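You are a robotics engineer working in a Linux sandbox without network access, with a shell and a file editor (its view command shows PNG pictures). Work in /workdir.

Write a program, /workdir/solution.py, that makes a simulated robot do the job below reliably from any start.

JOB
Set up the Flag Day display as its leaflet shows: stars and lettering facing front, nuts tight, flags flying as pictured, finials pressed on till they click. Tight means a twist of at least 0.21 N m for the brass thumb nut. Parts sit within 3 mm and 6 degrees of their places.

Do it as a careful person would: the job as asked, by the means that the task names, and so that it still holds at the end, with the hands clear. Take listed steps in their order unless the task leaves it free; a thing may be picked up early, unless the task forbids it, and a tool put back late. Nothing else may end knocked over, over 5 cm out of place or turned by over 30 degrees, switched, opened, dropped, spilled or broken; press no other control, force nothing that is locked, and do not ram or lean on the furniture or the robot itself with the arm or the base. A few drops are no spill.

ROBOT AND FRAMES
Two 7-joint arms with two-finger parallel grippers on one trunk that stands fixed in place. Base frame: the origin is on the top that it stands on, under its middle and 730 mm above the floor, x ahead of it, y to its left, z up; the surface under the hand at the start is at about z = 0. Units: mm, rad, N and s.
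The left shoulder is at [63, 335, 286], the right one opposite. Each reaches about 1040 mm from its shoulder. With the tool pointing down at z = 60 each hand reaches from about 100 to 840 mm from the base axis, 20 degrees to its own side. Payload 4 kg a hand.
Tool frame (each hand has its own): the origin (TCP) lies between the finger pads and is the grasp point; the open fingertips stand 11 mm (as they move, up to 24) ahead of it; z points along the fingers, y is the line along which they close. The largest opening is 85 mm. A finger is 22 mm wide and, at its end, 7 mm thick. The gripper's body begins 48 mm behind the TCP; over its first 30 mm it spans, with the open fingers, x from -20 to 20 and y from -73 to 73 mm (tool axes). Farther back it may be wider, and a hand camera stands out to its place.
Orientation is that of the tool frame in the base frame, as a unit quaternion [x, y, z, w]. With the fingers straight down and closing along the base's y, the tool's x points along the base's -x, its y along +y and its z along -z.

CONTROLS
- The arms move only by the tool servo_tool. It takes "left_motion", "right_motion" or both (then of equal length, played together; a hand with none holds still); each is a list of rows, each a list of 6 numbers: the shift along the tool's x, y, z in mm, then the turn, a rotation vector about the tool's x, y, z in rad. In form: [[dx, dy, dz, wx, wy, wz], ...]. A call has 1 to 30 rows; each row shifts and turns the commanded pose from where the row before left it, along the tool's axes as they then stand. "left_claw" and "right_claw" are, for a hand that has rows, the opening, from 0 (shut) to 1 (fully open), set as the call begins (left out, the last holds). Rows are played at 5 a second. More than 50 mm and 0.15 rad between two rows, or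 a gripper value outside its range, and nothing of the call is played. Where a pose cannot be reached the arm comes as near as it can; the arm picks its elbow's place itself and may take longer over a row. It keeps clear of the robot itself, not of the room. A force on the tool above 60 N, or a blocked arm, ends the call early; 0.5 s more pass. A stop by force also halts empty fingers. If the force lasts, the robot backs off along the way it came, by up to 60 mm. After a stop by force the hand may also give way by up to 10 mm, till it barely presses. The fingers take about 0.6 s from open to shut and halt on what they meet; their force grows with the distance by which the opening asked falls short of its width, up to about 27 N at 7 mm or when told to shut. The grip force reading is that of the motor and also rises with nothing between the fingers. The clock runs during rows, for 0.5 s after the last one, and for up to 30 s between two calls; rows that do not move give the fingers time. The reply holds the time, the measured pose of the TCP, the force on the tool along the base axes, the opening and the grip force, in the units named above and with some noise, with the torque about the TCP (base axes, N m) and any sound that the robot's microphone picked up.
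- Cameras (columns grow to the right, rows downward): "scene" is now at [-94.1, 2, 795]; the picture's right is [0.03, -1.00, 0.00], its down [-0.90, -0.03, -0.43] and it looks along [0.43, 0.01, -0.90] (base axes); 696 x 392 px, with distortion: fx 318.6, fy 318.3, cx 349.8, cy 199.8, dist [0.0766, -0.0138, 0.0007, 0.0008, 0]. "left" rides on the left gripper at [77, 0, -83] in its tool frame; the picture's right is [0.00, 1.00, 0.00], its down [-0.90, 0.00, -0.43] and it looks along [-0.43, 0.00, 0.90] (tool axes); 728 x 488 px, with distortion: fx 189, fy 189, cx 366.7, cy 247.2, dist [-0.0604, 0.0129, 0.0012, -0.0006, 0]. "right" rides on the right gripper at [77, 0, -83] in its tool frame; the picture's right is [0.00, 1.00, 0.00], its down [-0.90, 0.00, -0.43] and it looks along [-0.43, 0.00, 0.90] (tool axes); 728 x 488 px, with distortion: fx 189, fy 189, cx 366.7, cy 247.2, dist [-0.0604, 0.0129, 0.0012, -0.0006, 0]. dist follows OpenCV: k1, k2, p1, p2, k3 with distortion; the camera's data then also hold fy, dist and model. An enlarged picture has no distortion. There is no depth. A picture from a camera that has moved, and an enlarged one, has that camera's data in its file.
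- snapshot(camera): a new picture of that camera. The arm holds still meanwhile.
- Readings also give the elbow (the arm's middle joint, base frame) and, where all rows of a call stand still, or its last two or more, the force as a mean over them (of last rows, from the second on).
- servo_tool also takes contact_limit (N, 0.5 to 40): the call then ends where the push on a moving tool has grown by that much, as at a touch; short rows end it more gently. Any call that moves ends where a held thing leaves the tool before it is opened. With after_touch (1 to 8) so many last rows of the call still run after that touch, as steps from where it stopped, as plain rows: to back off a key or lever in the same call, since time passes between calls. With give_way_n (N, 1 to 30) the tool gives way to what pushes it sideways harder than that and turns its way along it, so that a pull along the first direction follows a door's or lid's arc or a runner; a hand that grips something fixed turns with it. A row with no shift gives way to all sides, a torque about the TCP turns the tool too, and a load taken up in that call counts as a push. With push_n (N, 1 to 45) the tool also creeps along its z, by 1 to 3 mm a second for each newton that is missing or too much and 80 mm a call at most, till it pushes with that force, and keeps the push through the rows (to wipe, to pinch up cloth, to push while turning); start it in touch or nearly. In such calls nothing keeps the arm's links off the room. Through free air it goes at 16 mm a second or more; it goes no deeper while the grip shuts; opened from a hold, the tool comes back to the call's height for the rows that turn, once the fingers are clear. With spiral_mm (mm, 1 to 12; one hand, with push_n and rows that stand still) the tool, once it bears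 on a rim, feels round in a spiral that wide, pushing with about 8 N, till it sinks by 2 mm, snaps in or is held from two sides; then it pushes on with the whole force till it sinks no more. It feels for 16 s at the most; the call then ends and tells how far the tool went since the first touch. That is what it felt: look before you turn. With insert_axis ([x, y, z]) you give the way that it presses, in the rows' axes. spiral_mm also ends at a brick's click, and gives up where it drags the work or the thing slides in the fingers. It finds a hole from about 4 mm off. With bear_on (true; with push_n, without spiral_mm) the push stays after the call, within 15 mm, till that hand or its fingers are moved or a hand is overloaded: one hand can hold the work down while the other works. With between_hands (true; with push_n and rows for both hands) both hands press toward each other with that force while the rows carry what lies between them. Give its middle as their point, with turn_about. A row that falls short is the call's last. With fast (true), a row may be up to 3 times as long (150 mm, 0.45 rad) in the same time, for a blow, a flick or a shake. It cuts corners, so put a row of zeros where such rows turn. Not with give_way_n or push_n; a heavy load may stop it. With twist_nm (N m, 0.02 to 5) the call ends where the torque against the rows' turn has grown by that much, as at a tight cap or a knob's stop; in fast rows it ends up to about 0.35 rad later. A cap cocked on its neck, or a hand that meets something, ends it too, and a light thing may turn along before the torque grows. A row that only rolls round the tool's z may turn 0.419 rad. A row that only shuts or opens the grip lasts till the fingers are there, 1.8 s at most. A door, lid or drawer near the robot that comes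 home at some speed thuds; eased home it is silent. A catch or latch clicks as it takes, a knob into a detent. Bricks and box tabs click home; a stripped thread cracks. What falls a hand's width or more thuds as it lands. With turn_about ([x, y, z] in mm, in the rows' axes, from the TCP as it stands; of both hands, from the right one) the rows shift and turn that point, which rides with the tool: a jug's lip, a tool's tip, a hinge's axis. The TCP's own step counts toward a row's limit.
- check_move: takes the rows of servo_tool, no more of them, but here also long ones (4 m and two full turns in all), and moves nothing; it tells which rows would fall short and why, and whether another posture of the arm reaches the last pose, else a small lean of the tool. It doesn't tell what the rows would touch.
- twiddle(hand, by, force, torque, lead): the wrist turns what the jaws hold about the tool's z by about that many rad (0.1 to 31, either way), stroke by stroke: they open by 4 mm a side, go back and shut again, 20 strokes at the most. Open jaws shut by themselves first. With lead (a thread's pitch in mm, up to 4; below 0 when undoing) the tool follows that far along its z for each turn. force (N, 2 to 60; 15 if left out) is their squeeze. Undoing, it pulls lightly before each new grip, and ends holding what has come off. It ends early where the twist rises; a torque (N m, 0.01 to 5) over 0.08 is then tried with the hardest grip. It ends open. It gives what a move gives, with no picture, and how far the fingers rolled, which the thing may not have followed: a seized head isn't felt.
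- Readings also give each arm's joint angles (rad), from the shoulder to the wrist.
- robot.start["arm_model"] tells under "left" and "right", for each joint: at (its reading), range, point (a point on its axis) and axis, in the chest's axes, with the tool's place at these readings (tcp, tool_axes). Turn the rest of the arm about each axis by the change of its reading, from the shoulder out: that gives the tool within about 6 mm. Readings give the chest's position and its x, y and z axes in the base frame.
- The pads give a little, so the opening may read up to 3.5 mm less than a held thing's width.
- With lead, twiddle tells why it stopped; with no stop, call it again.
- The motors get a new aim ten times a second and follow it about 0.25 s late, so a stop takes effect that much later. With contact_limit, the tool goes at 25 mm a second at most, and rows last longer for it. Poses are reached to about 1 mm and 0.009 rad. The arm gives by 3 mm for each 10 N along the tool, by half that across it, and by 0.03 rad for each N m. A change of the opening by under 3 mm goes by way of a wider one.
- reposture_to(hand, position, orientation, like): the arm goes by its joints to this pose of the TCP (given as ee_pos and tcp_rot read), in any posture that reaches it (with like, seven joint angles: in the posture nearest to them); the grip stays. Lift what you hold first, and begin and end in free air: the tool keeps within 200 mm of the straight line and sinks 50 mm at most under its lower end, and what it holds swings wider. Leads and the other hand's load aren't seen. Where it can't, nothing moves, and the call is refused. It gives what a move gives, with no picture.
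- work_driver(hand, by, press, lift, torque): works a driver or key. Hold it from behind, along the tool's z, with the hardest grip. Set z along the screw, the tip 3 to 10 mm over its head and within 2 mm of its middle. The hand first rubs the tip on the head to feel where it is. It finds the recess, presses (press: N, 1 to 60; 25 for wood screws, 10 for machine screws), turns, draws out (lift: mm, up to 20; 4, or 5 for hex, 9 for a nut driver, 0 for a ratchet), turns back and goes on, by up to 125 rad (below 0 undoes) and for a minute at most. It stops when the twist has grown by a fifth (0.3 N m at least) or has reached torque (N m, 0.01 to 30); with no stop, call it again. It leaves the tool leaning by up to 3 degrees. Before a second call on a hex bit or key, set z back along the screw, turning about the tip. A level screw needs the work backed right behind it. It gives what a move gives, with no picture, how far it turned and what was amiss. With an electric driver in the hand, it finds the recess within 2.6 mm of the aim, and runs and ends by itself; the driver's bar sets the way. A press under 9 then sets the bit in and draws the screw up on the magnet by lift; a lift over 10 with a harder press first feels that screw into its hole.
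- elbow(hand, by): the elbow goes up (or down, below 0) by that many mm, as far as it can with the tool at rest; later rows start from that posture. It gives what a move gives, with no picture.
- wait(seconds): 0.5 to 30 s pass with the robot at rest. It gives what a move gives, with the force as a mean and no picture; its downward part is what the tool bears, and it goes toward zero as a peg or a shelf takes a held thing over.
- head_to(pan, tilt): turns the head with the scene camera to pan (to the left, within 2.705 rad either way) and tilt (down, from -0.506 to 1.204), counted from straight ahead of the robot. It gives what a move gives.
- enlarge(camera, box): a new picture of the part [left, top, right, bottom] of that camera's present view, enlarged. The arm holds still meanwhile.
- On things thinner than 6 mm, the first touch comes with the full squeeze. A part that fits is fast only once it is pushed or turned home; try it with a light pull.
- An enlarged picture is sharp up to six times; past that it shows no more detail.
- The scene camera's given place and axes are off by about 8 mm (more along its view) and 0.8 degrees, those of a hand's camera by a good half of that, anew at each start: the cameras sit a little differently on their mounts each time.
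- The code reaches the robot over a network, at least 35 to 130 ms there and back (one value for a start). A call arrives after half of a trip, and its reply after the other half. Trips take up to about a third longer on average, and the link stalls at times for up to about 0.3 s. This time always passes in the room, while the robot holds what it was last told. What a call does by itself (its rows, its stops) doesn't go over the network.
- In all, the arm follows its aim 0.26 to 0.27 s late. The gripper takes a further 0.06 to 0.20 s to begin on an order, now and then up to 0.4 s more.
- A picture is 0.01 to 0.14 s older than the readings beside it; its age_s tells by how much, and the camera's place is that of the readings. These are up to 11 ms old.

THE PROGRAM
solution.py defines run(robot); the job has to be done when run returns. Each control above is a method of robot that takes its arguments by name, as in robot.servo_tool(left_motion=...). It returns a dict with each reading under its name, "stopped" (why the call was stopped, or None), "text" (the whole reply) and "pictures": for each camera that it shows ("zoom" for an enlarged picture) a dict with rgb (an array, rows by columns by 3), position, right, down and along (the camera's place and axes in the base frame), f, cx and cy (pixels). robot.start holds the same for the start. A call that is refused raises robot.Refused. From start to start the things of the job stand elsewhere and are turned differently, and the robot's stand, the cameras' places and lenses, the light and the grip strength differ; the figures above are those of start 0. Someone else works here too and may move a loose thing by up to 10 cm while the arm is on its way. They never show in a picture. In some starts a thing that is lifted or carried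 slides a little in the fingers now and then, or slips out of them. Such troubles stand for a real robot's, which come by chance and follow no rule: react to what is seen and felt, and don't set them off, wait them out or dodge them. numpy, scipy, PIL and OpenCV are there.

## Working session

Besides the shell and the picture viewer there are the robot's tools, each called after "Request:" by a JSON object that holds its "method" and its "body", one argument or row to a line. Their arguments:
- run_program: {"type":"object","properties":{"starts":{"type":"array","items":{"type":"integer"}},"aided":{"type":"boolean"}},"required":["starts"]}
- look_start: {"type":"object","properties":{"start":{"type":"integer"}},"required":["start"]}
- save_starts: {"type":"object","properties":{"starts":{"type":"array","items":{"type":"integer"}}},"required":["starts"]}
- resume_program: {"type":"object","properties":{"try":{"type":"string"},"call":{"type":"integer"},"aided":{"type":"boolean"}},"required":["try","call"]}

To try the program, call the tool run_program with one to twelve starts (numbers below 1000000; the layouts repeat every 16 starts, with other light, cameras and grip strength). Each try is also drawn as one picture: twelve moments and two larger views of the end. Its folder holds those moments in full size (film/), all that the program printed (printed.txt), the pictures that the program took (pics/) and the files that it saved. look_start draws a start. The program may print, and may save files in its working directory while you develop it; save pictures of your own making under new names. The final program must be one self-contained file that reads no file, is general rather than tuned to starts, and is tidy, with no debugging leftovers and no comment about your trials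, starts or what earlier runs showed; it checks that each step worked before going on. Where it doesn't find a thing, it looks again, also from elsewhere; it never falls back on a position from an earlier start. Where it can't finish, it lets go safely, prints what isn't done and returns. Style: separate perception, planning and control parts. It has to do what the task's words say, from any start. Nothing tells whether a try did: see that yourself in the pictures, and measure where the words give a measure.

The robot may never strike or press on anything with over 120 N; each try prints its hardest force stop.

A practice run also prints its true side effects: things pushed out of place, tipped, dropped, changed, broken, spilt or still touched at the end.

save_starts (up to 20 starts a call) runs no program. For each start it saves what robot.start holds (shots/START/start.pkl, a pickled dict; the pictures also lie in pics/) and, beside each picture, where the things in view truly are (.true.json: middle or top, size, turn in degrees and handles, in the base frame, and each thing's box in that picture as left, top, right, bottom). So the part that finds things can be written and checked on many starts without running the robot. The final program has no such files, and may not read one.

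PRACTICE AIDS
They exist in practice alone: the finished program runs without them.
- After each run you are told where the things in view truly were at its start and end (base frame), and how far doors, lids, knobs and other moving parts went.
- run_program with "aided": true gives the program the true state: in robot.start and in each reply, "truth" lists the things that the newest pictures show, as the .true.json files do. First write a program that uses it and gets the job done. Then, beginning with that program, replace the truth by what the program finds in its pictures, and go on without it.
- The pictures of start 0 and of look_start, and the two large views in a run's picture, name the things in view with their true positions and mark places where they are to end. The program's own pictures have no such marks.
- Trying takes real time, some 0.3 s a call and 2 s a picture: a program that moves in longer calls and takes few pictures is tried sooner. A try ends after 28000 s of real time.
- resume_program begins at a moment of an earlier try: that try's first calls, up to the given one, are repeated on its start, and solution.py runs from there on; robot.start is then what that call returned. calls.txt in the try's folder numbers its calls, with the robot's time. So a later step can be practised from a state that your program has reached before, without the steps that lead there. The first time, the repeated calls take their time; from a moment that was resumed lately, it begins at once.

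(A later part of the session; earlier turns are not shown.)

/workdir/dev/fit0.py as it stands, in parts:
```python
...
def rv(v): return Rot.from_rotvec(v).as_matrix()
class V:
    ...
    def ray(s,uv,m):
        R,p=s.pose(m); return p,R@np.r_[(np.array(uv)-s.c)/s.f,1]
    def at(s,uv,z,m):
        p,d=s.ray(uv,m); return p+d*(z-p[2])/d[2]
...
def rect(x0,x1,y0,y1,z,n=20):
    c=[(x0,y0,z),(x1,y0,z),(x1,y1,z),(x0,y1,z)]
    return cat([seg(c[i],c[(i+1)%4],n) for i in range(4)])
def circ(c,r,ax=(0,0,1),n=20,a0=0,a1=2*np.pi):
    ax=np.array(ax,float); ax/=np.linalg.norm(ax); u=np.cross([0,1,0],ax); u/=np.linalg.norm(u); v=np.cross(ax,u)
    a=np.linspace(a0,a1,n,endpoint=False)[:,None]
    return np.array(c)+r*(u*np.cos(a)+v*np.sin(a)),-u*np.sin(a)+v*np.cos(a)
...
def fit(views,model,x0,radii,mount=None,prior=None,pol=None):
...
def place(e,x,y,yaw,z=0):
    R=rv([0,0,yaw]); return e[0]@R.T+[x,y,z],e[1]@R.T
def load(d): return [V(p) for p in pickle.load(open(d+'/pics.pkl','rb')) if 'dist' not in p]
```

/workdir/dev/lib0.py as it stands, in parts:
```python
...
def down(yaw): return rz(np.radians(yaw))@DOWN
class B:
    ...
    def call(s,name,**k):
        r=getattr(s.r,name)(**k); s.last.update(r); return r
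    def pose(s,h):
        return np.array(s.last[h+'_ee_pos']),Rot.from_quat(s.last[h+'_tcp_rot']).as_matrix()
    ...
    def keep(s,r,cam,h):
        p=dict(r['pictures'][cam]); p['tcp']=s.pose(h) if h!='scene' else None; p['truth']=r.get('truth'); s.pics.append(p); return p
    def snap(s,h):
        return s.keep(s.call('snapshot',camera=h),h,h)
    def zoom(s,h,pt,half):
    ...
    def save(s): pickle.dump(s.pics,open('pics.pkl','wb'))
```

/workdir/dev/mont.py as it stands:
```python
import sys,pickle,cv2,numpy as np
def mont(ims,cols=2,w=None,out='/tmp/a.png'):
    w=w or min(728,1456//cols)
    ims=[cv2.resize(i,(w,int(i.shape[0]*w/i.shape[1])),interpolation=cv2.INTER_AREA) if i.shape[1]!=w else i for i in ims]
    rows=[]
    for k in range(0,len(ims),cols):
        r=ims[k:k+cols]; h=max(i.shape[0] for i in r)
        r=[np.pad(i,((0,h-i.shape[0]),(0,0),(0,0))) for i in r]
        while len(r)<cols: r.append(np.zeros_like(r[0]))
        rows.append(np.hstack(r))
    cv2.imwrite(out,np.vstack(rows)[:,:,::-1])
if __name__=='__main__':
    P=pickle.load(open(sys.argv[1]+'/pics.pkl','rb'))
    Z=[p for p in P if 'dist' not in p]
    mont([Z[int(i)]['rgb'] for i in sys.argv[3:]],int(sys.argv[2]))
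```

Request:
{"method": "run_program", "body": {
  "starts": [0]
}}

```text
start 0: the program crashed; ended at 62 s after 65 calls; force stops 0; side effects: none; picture: runs/006_start0/film.png
truly, at the start (base frame, mm): cast iron foot middle [348.0, -69.0, 27.0], turned -102.0 degrees; red plinth middle [265.0, 150.0, 6.0], turned -8.0 degrees; starred arch middle [235.0, 265.0, 32.0], turned 169.0 degrees; red-staffed tin flag middle [223.0, -399.0, 84.0], turned -66.0 degrees; blue-staffed tin flag middle [326.0, -353.0, 91.0], turned -66.0 degrees; white-staffed tin flag middle [428.0, -307.0, 99.0], turned -66.0 degrees; blue-staffed tin flag middle [377.0, -330.0, 91.0], turned -66.0 degrees; red-staffed tin flag middle [274.0, -376.0, 84.0], turned -66.0 degrees; flag day plaque middle [482.0, -39.0, 26.0], turned -79.0 degrees; gilt finial middle [220.0, 73.0, 17.0], turned -150.0 degrees; gilt finial middle [184.0, -49.0, 17.0], turned 157.0 degrees; gilt finial middle [206.0, 6.0, 17.0], turned 161.0 degrees; gilt finial middle [202.0, -91.0, 17.0], turned 179.0 degrees; gilt finial middle [230.0, -45.0, 17.0], turned -150.0 degrees; brass thumb nut middle [490.0, 74.0, 7.0], turned -176.0 degrees; brass thumb nut middle [487.0, -169.0, 7.0], turned -169.0 degrees
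truly, at the end (base frame, mm): cast iron foot middle [348.0, -69.0, 27.0], turned -102.0 degrees; red plinth middle [265.0, 150.0, 6.0], turned -8.0 degrees; starred arch middle [235.0, 265.0, 32.0], turned 169.0 degrees; red-staffed tin flag middle [223.0, -399.0, 84.0], turned -66.0 degrees; blue-staffed tin flag middle [326.0, -353.0, 91.0], turned -66.0 degrees; white-staffed tin flag middle [428.0, -307.0, 99.0], turned -66.0 degrees; blue-staffed tin flag middle [377.0, -330.0, 91.0], turned -66.0 degrees; red-staffed tin flag middle [274.0, -376.0, 84.0], turned -66.0 degrees; flag day plaque middle [482.0, -39.0, 26.0], turned -79.0 degrees; gilt finial middle [220.0, 73.0, 17.0], turned -150.0 degrees; gilt finial middle [184.0, -49.0, 17.0], turned 157.0 degrees; gilt finial middle [206.0, 6.0, 17.0], turned 161.0 degrees; gilt finial middle [202.0, -91.0, 17.0], turned 179.0 degrees; gilt finial middle [230.0, -45.0, 17.0], turned -150.0 degrees; brass thumb nut middle [490.0, 74.0, 7.0], turned -176.0 degrees; brass thumb nut middle [487.0, -169.0, 7.0], turned -169.0 degrees
  ] q [0.724, 0.756, -0.168, 1.609, -0.133, 0.984, 2.37] 
move left [400.   0. 150.] err [-0.8 -1.5 -1.7] [0.23 0.11 0.11] q [0.745, 0.557, -0.038, 1.646, 0.026, 0.942, 2.346] 
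move left [490.   0. 100.] err [-0.3  0.8  0. ] [-0.34  0.11  0.  ] q [0.618, 0.75, -0.054, 1.447, 0.04, 0.942, 2.461] 
move left [450. 250. 330.] err [ 0.1  1.  -0.9] [ 0.   -0.23 -0.11] q [0.178, 0.211, -0.024, 1.546, 0.005, 1.381, 2.941] 
move right [ 400. -330.  280.] err [-0.4  0.4  0.1] [0. 0. 0.] q [0.812, 0.136, 0.932, 1.855, -0.117, 1.206, -2.985] 
move right [ 400. -150.  280.] err [ 2.3 -1.1 -1.2] [-0.11  0.    0.  ] q [1.447, 0.483, 1.436, 1.733, -0.489, 1.365, -3.061] 
move right [359.1 -69.  132.4] err [-1.6 -0.9 -0.8] [-0.13  0.14 -0.1 ] q [1.333, 0.887, 1.274, 1.778, -0.86, 1.456, -2.943] 
move right [ 370.3 -115.2  131.6] err [3.1 0.9 1.1] [ 0.22 -0.17  0.02] q [0.929, 0.81, 1.094, 1.883, -0.979, 1.517, -2.482] 
move right [348.  -72.3 171.6] err [  8.9 -19.1 -18.6] [10.35 -6.11 42.26] q [1.227, 1.244, 1.874, 2.082, -1.269, 2.049, -3.061] 
move right [338.3 -78.9 132.1] err [ 18.8 -13.7  21.2] [  3.86 -16.57 114.36] q [1.222, 1.243, 1.874, 2.087, -1.267, 2.049, -3.063] 
move right [ 380. -100.  260.] err [-21.2   5.1 -95.4] [0.06 0.02 0.42] q [1.218, 1.22, 1.887, 2.068, -1.244, 2.053, -3.063] 
move right [ 380. -200.  240.] err [-21.1 103.6 -75.8] [23.92 -7.58 71.97] q [1.216, 1.22, 1.888, 2.072, -1.243, 2.053, -3.063] 
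move right [ 300. -330.  230.] err [ 58.  230.1 -66. ] [ 22.2  -16.   106.43] q [1.213, 1.216, 1.894, 2.086, -1.237, 2.049, -3.063] 
Traceback (most recent call last):
  File "solution.py", line 23, in run
    b.move(h,[300,-330,230],down(-156)); b.zoom(h,(240,-370,120),90)
                                         ~~~~~~^^^^^^^^^^^^^^^^^^^^^
  File "/workdir/dev/lib0.py", line 44, in zoom
    return s.keep(s.call('enlarge',camera=h,box=box),'zoom',h)
                  ~~~~~~^^^^^^^^^^^^^^^^^^^^^^^^^^^^
  File "/workdir/dev/lib0.py", line 11, in call
    r=getattr(s.r,name)(**k); s.last.update(r); return r
Refused: -26 is not a number from 0 to 728
```

```bash
cd /workdir; head -25 runs/006_start0/printed.txt | cut -c1-120; ls runs/006_start0/pics | grep zoom.png; python3 -c "
import sys; sys.path.insert(0,'dev')
from mont import *; import glob
fs=sorted(glob.glob('runs/006_start0/pics/*zoom.png'))
mont([cv2.imread(f)[:,:,::-1] for f in fs[:4]],4)"
```

```text
move left [400. -69. 200.] err [-0.6  1.3  0.3] [ 0.    0.   -0.11] q [0.745, 0.604, -0.199, 1.384, 0.124, 1.166, 2.183]
[399.7, -68.4, 200.5] [0.745, 0.606, -0.199, 1.381, 0.122, 1.168, 2.183]
[399.8, -68.3, 200.4] [0.745, 0.606, -0.199, 1.381, 0.122, 1.168, 2.183]
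[399.8, -68.4, 200.5] [0.745, 0.606, -0.199, 1.381, 0.122, 1.168, 2.183]
[399.8, -68.4, 200.5] [0.745, 0.606, -0.199, 1.381, 0.122, 1.168, 2.183]
[400.0, -67.3, 200.6] [0.744, 0.604, -0.199, 1.382, 0.122, 1.166, 2.185]
[401.1, -67.4, 199.5] [0.744, 0.606, -0.199, 1.382, 0.122, 1.166, 2.187]
[401.0, -67.4, 199.6] [0.744, 0.606, -0.199, 1.382, 0.122, 1.166, 2.187]
[401.0, -67.4, 199.6] [0.744, 0.606, -0.199, 1.382, 0.122, 1.166, 2.187]
[401.0, -67.4, 199.6] [0.744, 0.606, -0.199, 1.382, 0.122, 1.166, 2.187]
[400.7, -66.5, 200.4] [0.742, 0.604, -0.199, 1.384, 0.122, 1.166, 2.187]
[400.7, -66.5, 200.3] [0.742, 0.604, -0.199, 1.384, 0.122, 1.166, 2.187]
[400.7, -66.5, 200.3] [0.742, 0.604, -0.199, 1.384, 0.122, 1.166, 2.187]
[400.6, -66.5, 200.4] [0.742, 0.604, -0.199, 1.384, 0.122, 1.166, 2.187]
[399.8, -66.7, 200.4] [0.742, 0.602, -0.201, 1.386, 0.122, 1.166, 2.185]
[399.9, -66.7, 200.5] [0.742, 0.602, -0.201, 1.386, 0.122, 1.166, 2.185]
[399.9, -66.7, 200.4] [0.742, 0.602, -0.201, 1.386, 0.122, 1.166, 2.185]
[399.9, -66.7, 200.4] [0.742, 0.602, -0.201, 1.386, 0.122, 1.166, 2.185]
[399.9, -66.7, 200.4] [0.742, 0.602, -0.201, 1.386, 0.122, 1.166, 2.185]
[398.8, -66.7, 200.3] [0.744, 0.6, -0.201, 1.389, 0.122, 1.164, 2.183]
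[398.9, -66.6, 200.4] [0.744, 0.6, -0.201, 1.389, 0.122, 1.164, 2.185]
[398.9, -66.6, 200.4] [0.744, 0.6, -0.201, 1.389, 0.122, 1.164, 2.185]
[398.9, -66.6, 200.4] [0.744, 0.6, -0.201, 1.389, 0.122, 1.164, 2.185]
[398.9, -66.6, 200.4] [0.744, 0.6, -0.201, 1.389, 0.122, 1.164, 2.185]
[398.9, -66.6, 200.4] [0.744, 0.6, -0.201, 1.389, 0.122, 1.164, 2.185]
036_zoom.png
045_zoom.png
049_zoom.png
050_zoom.png
058_zoom.png
061_zoom.png
064_zoom.png
068_zoom.png
072_zoom.png
```

View /tmp/a.png

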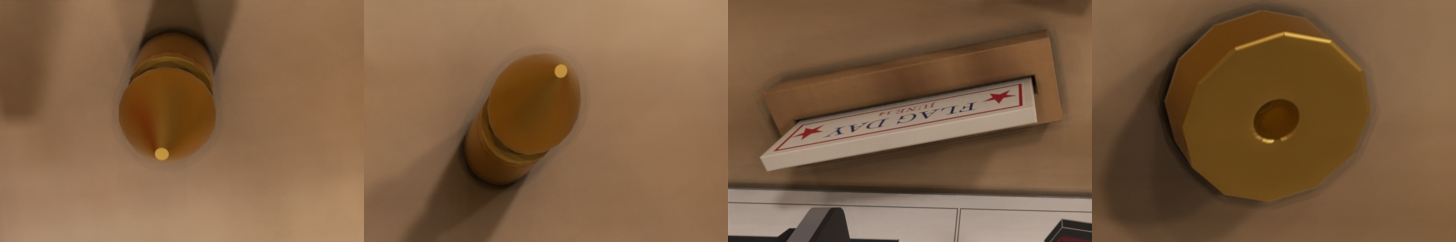

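```bash
cd /workdir; cat > dev/kin0.py <<'E'
import numpy as np
from scipy.spatial.transform import Rotation as Rot
class Kin:
    def __init__(s,m,chest):
        s.at=np.array(m['at']); s.rng=np.array(m['range']); s.pt=np.array(m['point'])+chest
        s.ax=np.array(m['axis']); s.ax/=np.linalg.norm(s.ax,axis=1)[:,None]
        s.tcp=np.array(m['tcp'])+chest; u,_,v=np.linalg.svd(np.array(m['tool_axes']).T); s.R=u@v
        s.K=[np.array([[0,-a[2],a[1]],[a[2],0,-a[0]],[-a[1],a[0],0]]) for a in s.ax]; s.K2=[k@k for k in s.K]
    def fk(s,q):
        R=np.eye(3); t=np.zeros(3); P=np.zeros((7,3)); A=np.zeros((7,3)); d=q-s.at
        for i in range(7):
            P[i]=R@s.pt[i]+t; A[i]=R@s.ax[i]
            R=R@(np.eye(3)+np.sin(d[i])*s.K[i]+(1-np.cos(d[i]))*s.K2[i]); t=P[i]-R@s.pt[i]
        return R@s.tcp+t,R@s.R,P,A
    def ik(s,p,R,q,q3=0.):
        q=np.array(q,float); q[2]=q3; idx=[0,1,3,4,5,6]
        for i in range(60):
            p1,R1,P,A=s.fk(q); e=np.r_[(p-p1)/300,Rot.from_matrix(R@R1.T).as_rotvec()]
            if np.abs(e).max()<1e-4: return (q+np.pi)%(2*np.pi)-np.pi
            J=np.vstack([np.cross(A,p1-P).T/300,A.T])[:,idx]
            d=np.linalg.solve(J.T@J+1e-3*np.eye(6),J.T@e); q[idx]+=d*min(1,.5/np.abs(d).max())
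E
cat > solution.py <<'E'
import sys,os; sys.path.insert(0,'/workdir/dev')
from lib0 import *; from kin0 import *
import time
def run(robot):
    b=B(robot); K={h:Kin(robot.start['arm_model'][h],np.array(robot.start['chest position'])) for h in('left','right')}
    log=open('log.txt','w')
    def go(h,p,R,q3=0):
        p=np.array(p,float); az=np.arctan2(p[1]-K[h].pt[1][1],p[0]-63)*(1 if h=='right' else -1)
        q=K[h].ik(p,R,[az,.4,0,1.6,0,1.1,0],q3); t=b.last['clock']; t0=time.time()
        try: r=b.call('reposture_to',hand=h,position=p.tolist(),orientation=Rot.from_matrix(R).as_quat().tolist(),like=q.tolist())
        except robot.Refused as e: print('refused',e); return
        print(h,np.round(q,2),r[h+'_joint angles'],np.round(b.pose(h)[0]-p,1),round(r['clock']-t,1),round(time.time()-t0,1),np.round(K[h].fk(np.array(r[h+'_joint angles']))[0]-b.pose(h)[0],1),file=log)
        print(r['text'].split('clock')[0],file=log)
    go('left',[300,560,380],down(120))
    go('right',[380,-400,400],down(120))
    b.call('head_to',pan=0,tilt=1.05)
    c=b.snap('scene')
    for box in [[150,40,400,180],[350,40,600,180],[150,150,400,290],[350,150,600,290]]:
        b.keep(b.call('enlarge',camera='scene',box=box),'zoom','scene')
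    go('right',[300,-150,330],down(180))
    b.snap('right')
    for box in [[184,60,544,300],[184,200,544,440]]:
        b.keep(b.call('enlarge',camera='right',box=box),'zoom','right')
    b.save()
E
```

```text
(no output)
```

Request:
{"method": "run_program", "body": {
  "starts": [0,3,7]
}}

```text
start 0: the program ran to its end; ended at 14 s after 12 calls; force stops 0; side effects: none; picture: runs/007_start0/film.png
truly, at the start (base frame, mm): cast iron foot middle [348.0, -69.0, 27.0], turned -102.0 degrees; red plinth middle [265.0, 150.0, 6.0], turned -8.0 degrees; starred arch middle [235.0, 265.0, 32.0], turned 169.0 degrees; red-staffed tin flag middle [223.0, -399.0, 84.0], turned -66.0 degrees; blue-staffed tin flag middle [326.0, -353.0, 91.0], turned -66.0 degrees; white-staffed tin flag middle [428.0, -307.0, 99.0], turned -66.0 degrees; blue-staffed tin flag middle [377.0, -330.0, 91.0], turned -66.0 degrees; red-staffed tin flag middle [274.0, -376.0, 84.0], turned -66.0 degrees; flag day plaque middle [482.0, -39.0, 26.0], turned -79.0 degrees; gilt finial middle [220.0, 73.0, 17.0], turned -150.0 degrees; gilt finial middle [184.0, -49.0, 17.0], turned 157.0 degrees; gilt finial middle [206.0, 6.0, 17.0], turned 161.0 degrees; gilt finial middle [202.0, -91.0, 17.0], turned 179.0 degrees; gilt finial middle [230.0, -45.0, 17.0], turned -150.0 degrees; brass thumb nut middle [490.0, 74.0, 7.0], turned -176.0 degrees; brass thumb nut middle [487.0, -169.0, 7.0], turned -169.0 degrees
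truly, at the end (base frame, mm): cast iron foot middle [348.0, -69.0, 27.0], turned -102.0 degrees; red plinth middle [265.0, 150.0, 6.0], turned -8.0 degrees; starred arch middle [235.0, 265.0, 32.0], turned 169.0 degrees; red-staffed tin flag middle [223.0, -399.0, 84.0], turned -66.0 degrees; blue-staffed tin flag middle [326.0, -353.0, 91.0], turned -66.0 degrees; white-staffed tin flag middle [428.0, -307.0, 99.0], turned -66.0 degrees; blue-staffed tin flag middle [377.0, -330.0, 91.0], turned -66.0 degrees; red-staffed tin flag middle [274.0, -376.0, 84.0], turned -66.0 degrees; flag day plaque middle [482.0, -39.0, 26.0], turned -79.0 degrees; gilt finial middle [220.0, 73.0, 17.0], turned -150.0 degrees; gilt finial middle [184.0, -49.0, 17.0], turned 157.0 degrees; gilt finial middle [206.0, 6.0, 17.0], turned 161.0 degrees; gilt finial middle [202.0, -91.0, 17.0], turned 179.0 degrees; gilt finial middle [230.0, -45.0, 17.0], turned -150.0 degrees; brass thumb nut middle [490.0, 74.0, 7.0], turned -176.0 degrees; brass thumb nut middle [487.0, -169.0, 7.0], turned -169.0 degrees

start 3: the program ran to its end; ended at 19 s after 12 calls; force stops 0; side effects: none; picture: runs/007_start3/film.png
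truly, at the start (base frame, mm): cast iron foot middle [225.0, 39.0, 27.0], turned -93.0 degrees; red plinth middle [255.0, 252.0, 6.0], turned 1.0 degrees; starred arch middle [288.0, 327.0, 32.0], turned -1.0 degrees; red-staffed tin flag middle [141.0, -184.0, 84.0], turned -106.0 degrees; blue-staffed tin flag middle [249.0, -215.0, 91.0], turned -106.0 degrees; white-staffed tin flag middle [357.0, -245.0, 99.0], turned -106.0 degrees; blue-staffed tin flag middle [303.0, -230.0, 91.0], turned -106.0 degrees; red-staffed tin flag middle [195.0, -200.0, 84.0], turned -106.0 degrees; flag day plaque middle [330.0, 82.0, 26.0], turned -90.0 degrees; gilt finial middle [107.0, 164.0, 17.0], turned 87.0 degrees; gilt finial middle [91.0, 47.0, 17.0], turned 167.0 degrees; gilt finial middle [104.0, 120.0, 17.0], turned 145.0 degrees; gilt finial middle [129.0, 50.0, 17.0], turned 173.0 degrees; gilt finial middle [132.0, 7.0, 17.0], turned -167.0 degrees; brass thumb nut middle [377.0, 181.0, 7.0], turned 148.0 degrees; brass thumb nut middle [389.0, 82.0, 7.0], turned -172.0 degrees
truly, at the end (base frame, mm): cast iron foot middle [225.0, 39.0, 27.0], turned -93.0 degrees; red plinth middle [255.0, 252.0, 6.0], turned 1.0 degrees; starred arch middle [288.0, 327.0, 32.0], turned -1.0 degrees; red-staffed tin flag middle [141.0, -184.0, 84.0], turned -106.0 degrees; blue-staffed tin flag middle [249.0, -215.0, 91.0], turned -106.0 degrees; white-staffed tin flag middle [357.0, -245.0, 99.0], turned -106.0 degrees; blue-staffed tin flag middle [303.0, -230.0, 91.0], turned -106.0 degrees; red-staffed tin flag middle [195.0, -200.0, 84.0], turned -106.0 degrees; flag day plaque middle [330.0, 82.0, 26.0], turned -90.0 degrees; gilt finial middle [107.0, 164.0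, 17.0], turned 87.0 degrees; gilt finial middle [91.0, 47.0, 17.0], turned 167.0 degrees; gilt finial middle [104.0, 120.0, 17.0], turned 145.0 degrees; gilt finial middle [129.0, 50.0, 17.0], turned 173.0 degrees; gilt finial middle [132.0, 7.0, 17.0], turned -167.0 degrees; brass thumb nut middle [377.0, 181.0, 7.0], turned 148.0 degrees; brass thumb nut middle [389.0, 82.0, 7.0], turned -172.0 degrees

start 7: the program ran to its end; ended at 14 s after 12 calls; force stops 0; side effects: none; picture: runs/007_start7/film.png
truly, at the start (base frame, mm): cast iron foot middle [343.0, -369.0, 27.0], turned -100.0 degrees; red plinth middle [327.0, -101.0, 6.0], turned -3.0 degrees; starred arch middle [186.0, 33.0, 32.0], turned 12.0 degrees; red-staffed tin flag middle [214.0, -668.0, 84.0], turned -82.0 degrees; blue-staffed tin flag middle [325.0, -652.0, 91.0], turned -82.0 degrees; white-staffed tin flag middle [436.0, -636.0, 99.0], turned -82.0 degrees; blue-staffed tin flag middle [381.0, -644.0, 91.0], turned -82.0 degrees; red-staffed tin flag middle [270.0, -660.0, 84.0], turned -82.0 degrees; flag day plaque middle [473.0, -314.0, 26.0], turned -94.0 degrees; gilt finial middle [287.0, -208.0, 17.0], turned -154.0 degrees; gilt finial middle [350.0, -166.0, 17.0], turned -172.0 degrees; gilt finial middle [238.0, -348.0, 17.0], turned -162.0 degrees; gilt finial middle [197.0, -385.0, 17.0], turned -9.0 degrees; gilt finial middle [243.0, -482.0, 17.0], turned 168.0 degrees; brass thumb nut middle [480.0, -196.0, 7.0], turned -58.0 degrees; brass thumb nut middle [458.0, -469.0, 7.0], turned -178.0 degrees
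truly, at the end (base frame, mm): cast iron foot middle [343.0, -369.0, 27.0], turned -100.0 degrees; red plinth middle [327.0, -101.0, 6.0], turned -3.0 degrees; starred arch middle [186.0, 33.0, 32.0], turned 12.0 degrees; red-staffed tin flag middle [214.0, -668.0, 84.0], turned -82.0 degrees; blue-staffed tin flag middle [325.0, -652.0, 91.0], turned -82.0 degrees; white-staffed tin flag middle [436.0, -636.0, 99.0], turned -82.0 degrees; blue-staffed tin flag middle [381.0, -644.0, 91.0], turned -82.0 degrees; red-staffed tin flag middle [270.0, -660.0, 84.0], turned -82.0 degrees; flag day plaque middle [473.0, -314.0, 26.0], turned -94.0 degrees; gilt finial middle [287.0, -208.0, 17.0], turned -154.0 degrees; gilt finial middle [350.0, -166.0, 17.0], turned -172.0 degrees; gilt finial middle [238.0, -348.0, 17.0], turned -162.0 degrees; gilt finial middle [197.0, -385.0, 17.0], turned -9.0 degrees; gilt finial middle [243.0, -482.0, 17.0], turned 168.0 degrees; brass thumb nut middle [480.0, -196.0, 7.0], turned -58.0 degrees; brass thumb nut middle [458.0, -469.0, 7.0], turned -178.0 degrees
```

```bash
cd /workdir; cat runs/007_start*/log.txt | grep -v '^$'; python3 -c "
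import sys; sys.path.insert(0,'dev')
from mont import *
ims=[]
for s in (0,3,7):
    P=pickle.load(open(f'runs/007_start{s}/pics.pkl','rb')); ims+=[P[0]['rgb'],P[5]['rgb']]
mont(ims,2,640)"
```

```text
left [-0.77  0.04  0.    1.58 -0.    1.52  1.82] [-0.614, 0.04, 0.162, 1.585, -0.005, 1.518, 1.824] [-0.5 -0.1 -0.4] 4.1 2.2 [ 0.1 -0.   0.2]
right [-0.22  0.03  0.    1.53  0.    1.58 -0.83] [-0.009, 0.028, 0.222, 1.534, -0.009, 1.583, -0.82] [-0.2  0.1 -0.3] 5.6 4.3 [ 0.3 -0.2  0.2]
right [ 0.64 -0.02  0.    1.8   0.    1.36 -0.64] [0.415, -0.012, -0.223, 1.796, 0.0, 1.356, -0.639] [0.3 0.3 0.5] 3.0 1.6 [-0.2 -0.2 -0. ]
left [-0.77  0.04  0.    1.58 -0.    1.52  1.82] [-0.665, 0.04, 0.11, 1.585, -0.005, 1.515, 1.824] [-0.3  0.4  0. ] 3.4 2.2 [-0.1 -0.3 -0.2]
right [-0.22  0.03  0.    1.53  0.    1.58 -0.83] [-0.082, 0.084, -0.019, 1.492, 0.086, 1.625, -0.84] [ 9.3 24.6 -4.4] 10.3 6.1 [-0.7 -0.9  0. ]
right [ 0.64 -0.02  0.    1.8   0.    1.36 -0.64] [0.262, -0.012, -0.368, 1.796, -0.005, 1.353, -0.628] [-0.5 -0.2  0.6] 3.4 2.3 [-0.1 -0.4 -0.3]
left [-0.77  0.04  0.    1.58 -0.    1.52  1.82] [-0.667, 0.042, 0.112, 1.583, -0.009, 1.52, 1.829] [-0.5 -0.1  0. ] 4.6 2.7 [-0.  -0.1 -0.2]
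right [-0.22  0.03  0.    1.53 -0.    1.58 -0.83] [-0.353, 0.033, -0.143, 1.525, 0.009, 1.58, -0.834] [0.  0.1 0.8] 3.7 2.9 [ 0.  -0.1  0.4]
right [ 0.64 -0.02  0.    1.8  -0.    1.36 -0.64] [0.086, -0.002, -0.546, 1.787, -0.002, 1.356, -0.63] [0.1 0.  0.3] 4.1 2.5 [ 0.1  0.5 -0. ]
```

View /tmp/a.png

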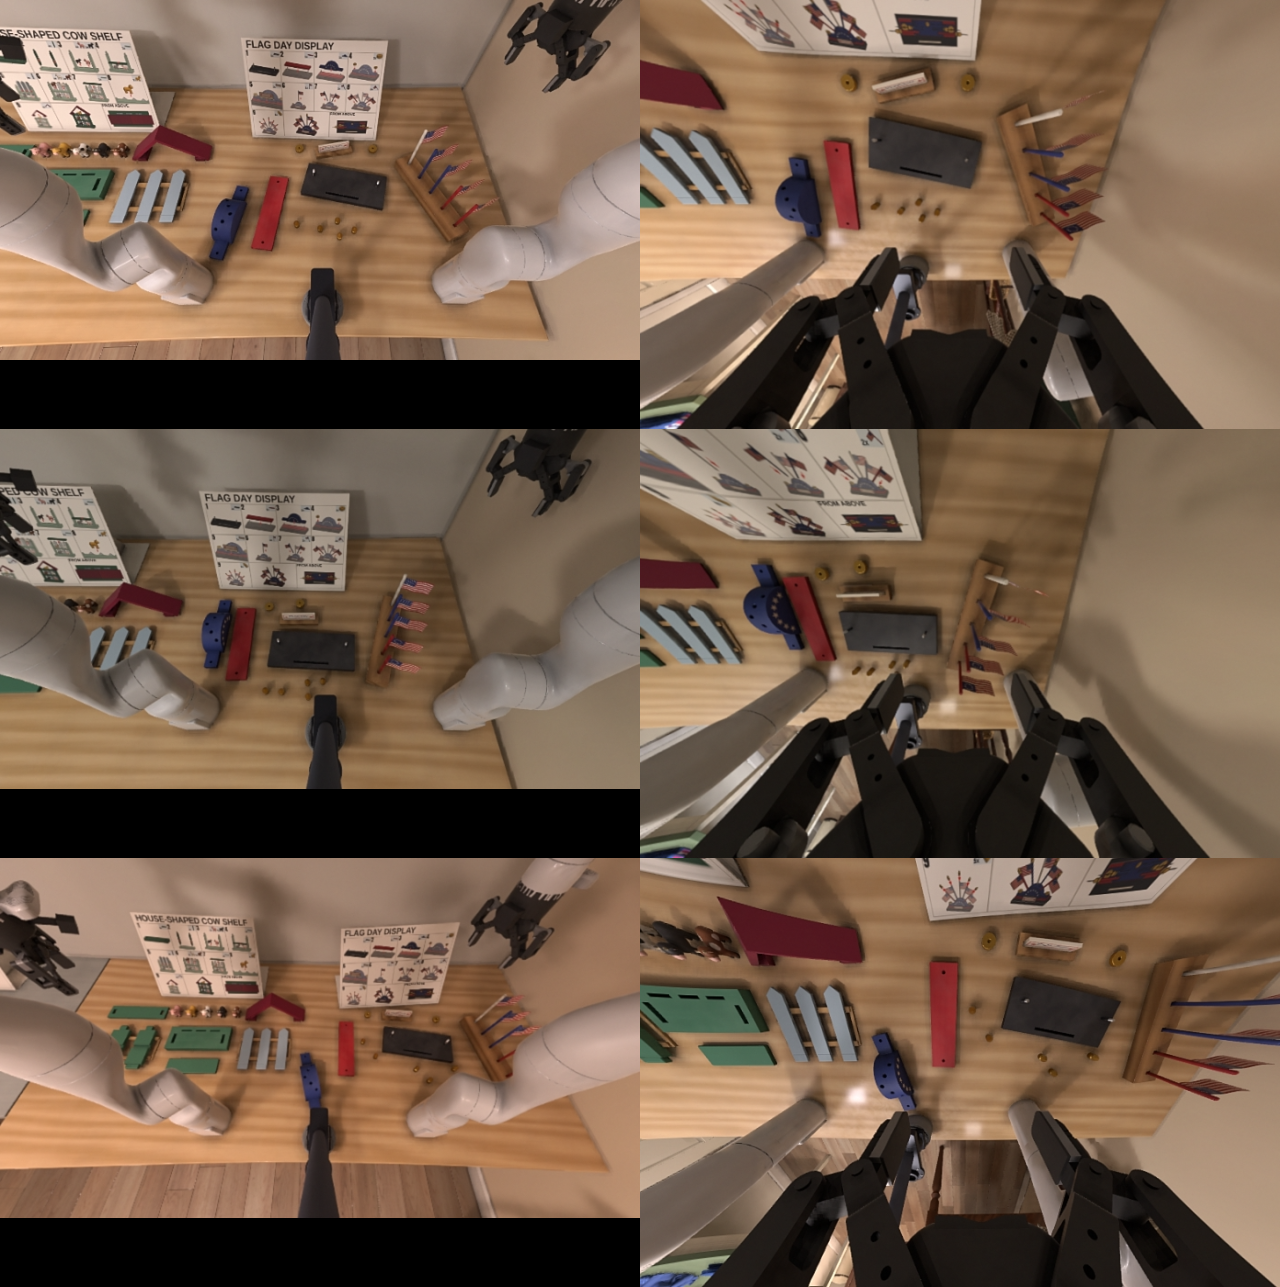

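```bash
cd /workdir/dev; cat > t2.py <<'E'
from fit0 import *; from mont import mont
np.set_printoptions(precision=2,suppress=True,linewidth=200)
vs=load('../runs/005_start0'); w=load('../runs/004_start0')
m=np.array([2.4973,2.1582,1.1143,-0.0025,0.0016,-0.0001,0]); F=[347.6433,-68.3985,-1.78]
def m1(x,c,k): return place(rect(-125,125,-55,55,16),x[7],x[8],x[9])
x,_=fit(vs+w[:1],m1,np.r_[m,F],[4,3,3],prior=lambda x:np.array([x[6]*1e4])); m=x[:7]; F=x[7:]; print(m[:3],m[3:]*1000,F); np.save('cal0.npy',x)
def tri(obs):
    A=0;b=0
    for v,uv in obs:
        p,d=v.ray(uv,m); d=d/np.linalg.norm(d); Q=np.eye(3)-np.outer(d,d); A=A+Q; b=b+Q@p
    return np.linalg.solve(A,b)
def loc(P,F): return rv([0,0,F[2]]).T@(P-[F[0],F[1],0])
print('slot',[loc(w[0].at(uv,16,m),F) for uv in [(247,93),(510,160),(505,179),(246,116)]])
x,_=fit(vs[3:]+w[:1],lambda x,c,k:place(rect(x[0],x[1],x[2],x[3],16),*F),[-51,51,-41,-33],[5,3,3],mount=m); print('slot',x)
print('stud top',loc(w[1].at((1100-728,207),54,m),F),loc(w[0].at((65,230),54,m),F),'base',loc(w[1].at((953-728,116),16,m),F),'thread start',loc(tri([(w[1],(1038-728,167)),(vs[3],(202*1.5,(600-323)*1.5))]),F))
x,i1=fit(w[1:2],lambda x,c,k:place(circ([x[0],x[1],54],x[2]),*F),[-100,20,2.2],[6,4,3],mount=m); print('studtop',x)
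P=[265,150,np.radians(-8)]
x,i2=fit(w[5:6],lambda x,c,k:place(rect(-116,116,-29,29,12),*x),P,[12,6,3,3],mount=m); P=x; print('plinth',x)
for sg in(1,-1):
    print([loc(w[5].at(uv,12,m),P) for uv in [(107,250),(580,234)]])
    x,i2=fit(w[5:6],lambda x,c,k:place(circ([x[0],x[1],12],x[2]),*P),[96*sg,0,3.7],[10,5,3],mount=m); print('hole',x)
A=[235,265,np.radians(169)]
print('ear corner',loc(tri([(w[8],(839-728,36)),(w[9],(104,728-485))]),A),loc(tri([(w[8],(1340-728,43)),(w[9],(604,733-485))]),A))
print('ear hole',loc(tri([(w[8],(884-728,93)),(w[9],(129,694-485))]),A),loc(tri([(w[8],(1303-728,98)),(w[9],(581,700-485))]),A))
for n,a,b in [('c',(346,132),(363,731-485)),('b1',(209,236),(295,759-485)),('b2',(491,240),(426,760-485)),('r1',(124,321),(245,770-485)),('r2',(588,328),(470,771-485))]:
    print(n,loc(tri([(w[7],a),(w[9],b)]),A))
print('dome', loc(w[9].at((208,627-485),0,m),A),loc(w[9].at((504,630-485),0,m),A),loc(w[8].at((1221-728,184),0,m),A))
E
python3 t2.py
```

```text
median res 0.20046125196842285 inl 0.9177570093457944
[2.72 1.93 0.76] [-3.49  0.39  7.4   0.  ] [347.76 -68.35  -1.79]
slot [array([ 50.14, -43.26,  16.  ]), array([-51.26, -43.  ,  16.  ]), array([-51.69, -36.39,  16.  ]), array([ 49.83, -36.11,  16.  ])]
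median res 0.1206422555104328 inl 1.0
slot [-50.63  50.52 -43.31 -36.77]
stud top [-96.96  11.76  54.  ] [95.37 10.92 54.  ] base [-98.46  12.42  16.  ] thread start [-95.4   11.5   40.94]
median res 0.7226863734817492 inl 0.6153846153846154
studtop [-100.08   19.82    1.14]
median res 0.7856457286348785 inl 0.5
plinth [264.22 150.72  -0.15]
[array([97.93, -0.25, 12.  ]), array([-96.41,  -0.43,  12.  ])]
median res 0.036310384817848124 inl 1.0
hole [98.1  -0.19  3.57]
[array([97.93, -0.25, 12.  ]), array([-96.41,  -0.43,  12.  ])]
median res 0.04268086343897914 inl 1.0
hole [-96.32  -0.36   3.64]
ear corner [-94.32   1.95  40.04] [98.61  0.08 39.89]
ear hole [-98.03  -0.31  12.54] [98.19 -0.67 12.76]
c [ 0.7  14.95 62.36]
b1 [-22.92   0.19  58.47]
b2 [23.96 -0.06 57.86]
r1 [-43.46 -14.5   46.  ]
r2 [ 44.21 -15.19  44.28]
dome [-64.04  26.31   0.  ] [64.24 26.49  0.  ] [ 63.75 -27.58  -0.  ]
```

```bash
cd /workdir/dev; cat > t3.py <<'E'
from fit0 import *; from mont import mont
np.set_printoptions(precision=3,suppress=True,linewidth=200)
a,b=[cv2.imread(f'../runs/{r}_start0/pics/000_left.png').astype(np.float32) for r in('005','007')]
print(cv2.phaseCorrelate(a[:,:,1],b[:,:,1]),np.abs(a-b).mean())
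vs=load('../runs/005_start0'); w=load('../runs/004_start0')
def m1(x,c,k): return place(rect(-125,125,-55,55,16),x[7],x[8],x[9])
x=np.r_[2.4973,2.1582,1.1143,-0.0025,0.0016,-0.0001,0,347.6433,-68.3985,-1.78]
for V_ in (vs,vs[:3],vs[3:],vs+w[:1]):
    y,_=fit(V_,m1,x,[4,3,3,3,3,3],prior=lambda x:np.array([x[6]*1e4])); print(y[:3],y[3:7]*1000,y[7:])
y,_=fit(w[:1],lambda y,c,k:m1(np.r_[x[:7],y],c,k),x[7:],[6,3,3],mount=x[:7]); print(y)
for v in vs+w[:1]:
    p,R=v.tcp; print(R.T@(v.p0-p),Rot.from_matrix(R.T@v.R0).as_rotvec(),v.f,v.c)
E
python3 t3.py
```

```text
((0.5, 0.0), 1.0) 0.0
median res 0.1960946233541718 inl 0.9052863436123348
[2.519 2.082 0.893] [-3.041  1.449  0.884 -0.002] [347.664 -68.362  -1.781]
median res 0.1514367459257542 inl 0.8318965517241379
[3.147 4.175 1.471] [ 0.028 -4.274  9.282 -0.001] [349.025 -69.253  -1.79 ]
median res 0.09709090510951195 inl 0.9506726457399103
[2.429 1.671 0.86 ] [-4.266  1.526 14.982 -0.001] [347.79  -68.506  -1.795]
median res 0.19447977727572296 inl 0.9196261682242991
[2.717 1.926 0.762] [-3.507  0.394  7.441  0.004] [347.758 -68.351  -1.788]
median res 0.27269717632553514 inl 0.95
[348.074 -68.935  -1.781]
[ 77.256   0.049 -82.451] [-0.35  -0.35   1.542] 397.4 [364.9 250.9]
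[ 76.19    0.308 -82.355] [-0.351 -0.348  1.541] 412.3 [369.7 247.4]
[ 76.406   0.151 -82.533] [-0.347 -0.35   1.543] 431.8 [363.7 249. ]
[ 76.89   -0.135 -82.307] [-0.349 -0.349  1.543] 474.8 [368.  242.6]
[ 76.669  -0.267 -82.362] [-0.346 -0.351  1.542] 393.6 [361.3 239.5]
[ 76.866  -0.329 -82.488] [-0.348 -0.35   1.543] 397.3 [360.1 246.2]
[ 77.1     0.046 -82.2  ] [-0.35  -0.348  1.542] 421.2 [359.7 393.3]
```

```bash
cd /workdir; cat > solution.py <<'E'
import sys,os; sys.path.insert(0,'/workdir/dev')
from lib0 import *; from kin0 import *
def run(robot):
    b=B(robot); K={h:Kin(robot.start['arm_model'][h],np.array(robot.start['chest position'])) for h in('left','right')}
    def go(h,p,R,q3=0):
        p=np.array(p,float); az=np.arctan2(p[1]-K[h].pt[1][1],p[0]-63)*(1 if h=='right' else -1)
        q=K[h].ik(p,R,[az,.4,0,1.6,0,1.1,0],q3)
        try: r=b.call('reposture_to',hand=h,position=p.tolist(),orientation=Rot.from_matrix(R).as_quat().tolist(),like=q.tolist())
        except robot.Refused as e: print('refused',p,e); return
    def z(pt,half):
        a=b.pose(h)[0]; c=b.zoom(h,pt,half); p,R=c['tcp']
        if len(b.pics)<9: print(a,p,np.round(R.T@(c['position']-p),2))
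    go('left',[300,560,380],down(120)); h='right'
    go(h,[300,-150,330],down(180))
    for p,yaw in [([280,-160,170],180),([280,30,170],180),([370,-69,170],80),([340,-69,170],270)]:
        go(h,p,down(yaw)); z((348,-69,16),190)
    print(list(robot.enlarge(camera=h,box=[100,100,400,300]).keys()))
    go(h,[265,100,150],down(262)); z((265,150,12),150)
    go(h,[235,140,150],down(262)); z((235,265,40),140)
    go(h,[235,260,150],down(262)); z((235,265,40),140)
    go(h,[260,240,150],down(170)); z((235,265,40),140)
    go(h,[330,240,150],down(170)); z((235,265,40),140)
    go(h,[300,-50,110],down(180)); z((206,6,17),40)
    go(h,[210,6,60],down(180)); z((206,6,17),30)
    go(h,[440,-60,110],down(80)); z((482,-39,26),70); z((487,-169,7),30)
    go(h,[440,-140,110],down(280)); z((482,-39,26),70); z((487,-169,7),30)
    go(h,[300,-150,330],down(180))
    go(h,[300,-300,260],down(180)); z((310,-320,100),230)
    go(h,[300,-200,260],down(270)); z((310,-320,100),200)
    go(h,[420,-290,250],down(204)); z((410,-290,130),110)
    go(h,[300,-330,230],down(204)); z((260,-350,100),110)
    b.save()
E
```

```text
(no output)
```

Request:
{"method": "run_program", "body": {
  "starts": [0]
}}

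```text
start 0: the program ran to its end; ended at 84 s after 57 calls; force stops 0; side effects: none; picture: runs/008_start0/film.png
truly, at the start (base frame, mm): cast iron foot middle [348.0, -69.0, 27.0], turned -102.0 degrees; red plinth middle [265.0, 150.0, 6.0], turned -8.0 degrees; starred arch middle [235.0, 265.0, 32.0], turned 169.0 degrees; red-staffed tin flag middle [223.0, -399.0, 84.0], turned -66.0 degrees; blue-staffed tin flag middle [326.0, -353.0, 91.0], turned -66.0 degrees; white-staffed tin flag middle [428.0, -307.0, 99.0], turned -66.0 degrees; blue-staffed tin flag middle [377.0, -330.0, 91.0], turned -66.0 degrees; red-staffed tin flag middle [274.0, -376.0, 84.0], turned -66.0 degrees; flag day plaque middle [482.0, -39.0, 26.0], turned -79.0 degrees; gilt finial middle [220.0, 73.0, 17.0], turned -150.0 degrees; gilt finial middle [184.0, -49.0, 17.0], turned 157.0 degrees; gilt finial middle [206.0, 6.0, 17.0], turned 161.0 degrees; gilt finial middle [202.0, -91.0, 17.0], turned 179.0 degrees; gilt finial middle [230.0, -45.0, 17.0], turned -150.0 degrees; brass thumb nut middle [490.0, 74.0, 7.0], turned -176.0 degrees; brass thumb nut middle [487.0, -169.0, 7.0], turned -169.0 degrees
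truly, at the end (base frame, mm): cast iron foot middle [348.0, -69.0, 27.0], turned -102.0 degrees; red plinth middle [265.0, 150.0, 6.0], turned -8.0 degrees; starred arch middle [235.0, 265.0, 32.0], turned 169.0 degrees; red-staffed tin flag middle [223.0, -399.0, 84.0], turned -66.0 degrees; blue-staffed tin flag middle [326.0, -353.0, 91.0], turned -66.0 degrees; white-staffed tin flag middle [428.0, -307.0, 99.0], turned -66.0 degrees; blue-staffed tin flag middle [377.0, -330.0, 91.0], turned -66.0 degrees; red-staffed tin flag middle [274.0, -376.0, 84.0], turned -66.0 degrees; flag day plaque middle [482.0, -39.0, 26.0], turned -79.0 degrees; gilt finial middle [220.0, 73.0, 17.0], turned -150.0 degrees; gilt finial middle [184.0, -49.0, 17.0], turned 157.0 degrees; gilt finial middle [206.0, 6.0, 17.0], turned 161.0 degrees; gilt finial middle [202.0, -91.0, 17.0], turned 179.0 degrees; gilt finial middle [230.0, -45.0, 17.0], turned -150.0 degrees; brass thumb nut middle [490.0, 74.0, 7.0], turned -176.0 degrees; brass thumb nut middle [487.0, -169.0, 7.0], turned -169.0 degrees
[ 279.8 -159.9  170.1] [ 279.8 -159.9  170.1] [ 77.83   0.56 -83.09]
[279.7  30.8 169.8] [279.7  30.8 169.8] [ 77.93   1.12 -83.29]
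[370.  -69.2 169.6] [370.  -69.2 169.6] [ 76.91  -0.97 -83.03]
[340.3 -69.1 170.2] [340.3 -69.1 170.2] [ 76.38   1.13 -83.11]
['stopped', 'text', '2.26 times; it has an f, cx and cy of its own', 'pictures']
```

```bash
cd /workdir/dev; cat > t3.py <<'E'
from fit0 import *; from mont import mont
np.set_printoptions(precision=3,suppress=True,linewidth=200)
vs=load('../runs/008_start0')
def m1(x,c,k): return place(rect(-125,125,-55,55,16),x[7],x[8],x[9])
x=np.r_[[0]*7,347.6433,-68.3985,-1.78]
for mode in (0,1):
    if mode:
        for v in vs: v.p0=v.tcp[0]+v.tcp[1]@[77,0,-83]
    y,ims=fit(vs[:4],m1,x,[20,10,4,3,3,3,3,3],prior=lambda x:np.array([x[6]*1e4])); print(y[:3],y[3:7]*1000,y[7:])
    for k in range(4):
        z,_=fit(vs[k:k+1],lambda z,c,k:m1(np.r_[y[:7],z],c,k),y[7:],[6,3,3],mount=y[:7]); print(z-y[7:])
    if not mode: np.save('cal8.npy',y)
for v in vs:
    pass
mont([v.rgb for v in vs[9:19]],4)
E
python3 t3.py
```

```text
median res 0.13673993797734516 inl 0.9825174825174825
[ 5.038 -1.844 -5.938] [-4.402  8.578  1.1    0.001] [348.725 -68.693  -1.788]
median res 0.05086016271959665 inl 0.975
[0.011 0.088 0.   ]
median res 0.12123525704681166 inl 0.9875
[ 0.066 -0.117  0.001]
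median res 0.10236138431388914 inl 0.9833333333333333
[ 0.037  0.171 -0.   ]
median res 0.1417587151437651 inl 0.9846153846153847
[-0.053 -0.022 -0.001]
median res 0.0838584146540872 inl 0.9825174825174825
[ 4.955 -1.349 -6.162] [-3.476  9.467  1.208  0.001] [347.732 -68.07   -1.788]
median res 0.05150546216290414 inl 0.975
[ 0.036 -0.011  0.   ]
median res 0.15506058527006228 inl 0.9875
[0.036 0.182 0.001]
median res 0.055088724587256076 inl 0.9833333333333333
[-0.064 -0.055 -0.   ]
median res 0.05784113566201823 inl 0.9846153846153847
[-0.014 -0.137 -0.001]
```

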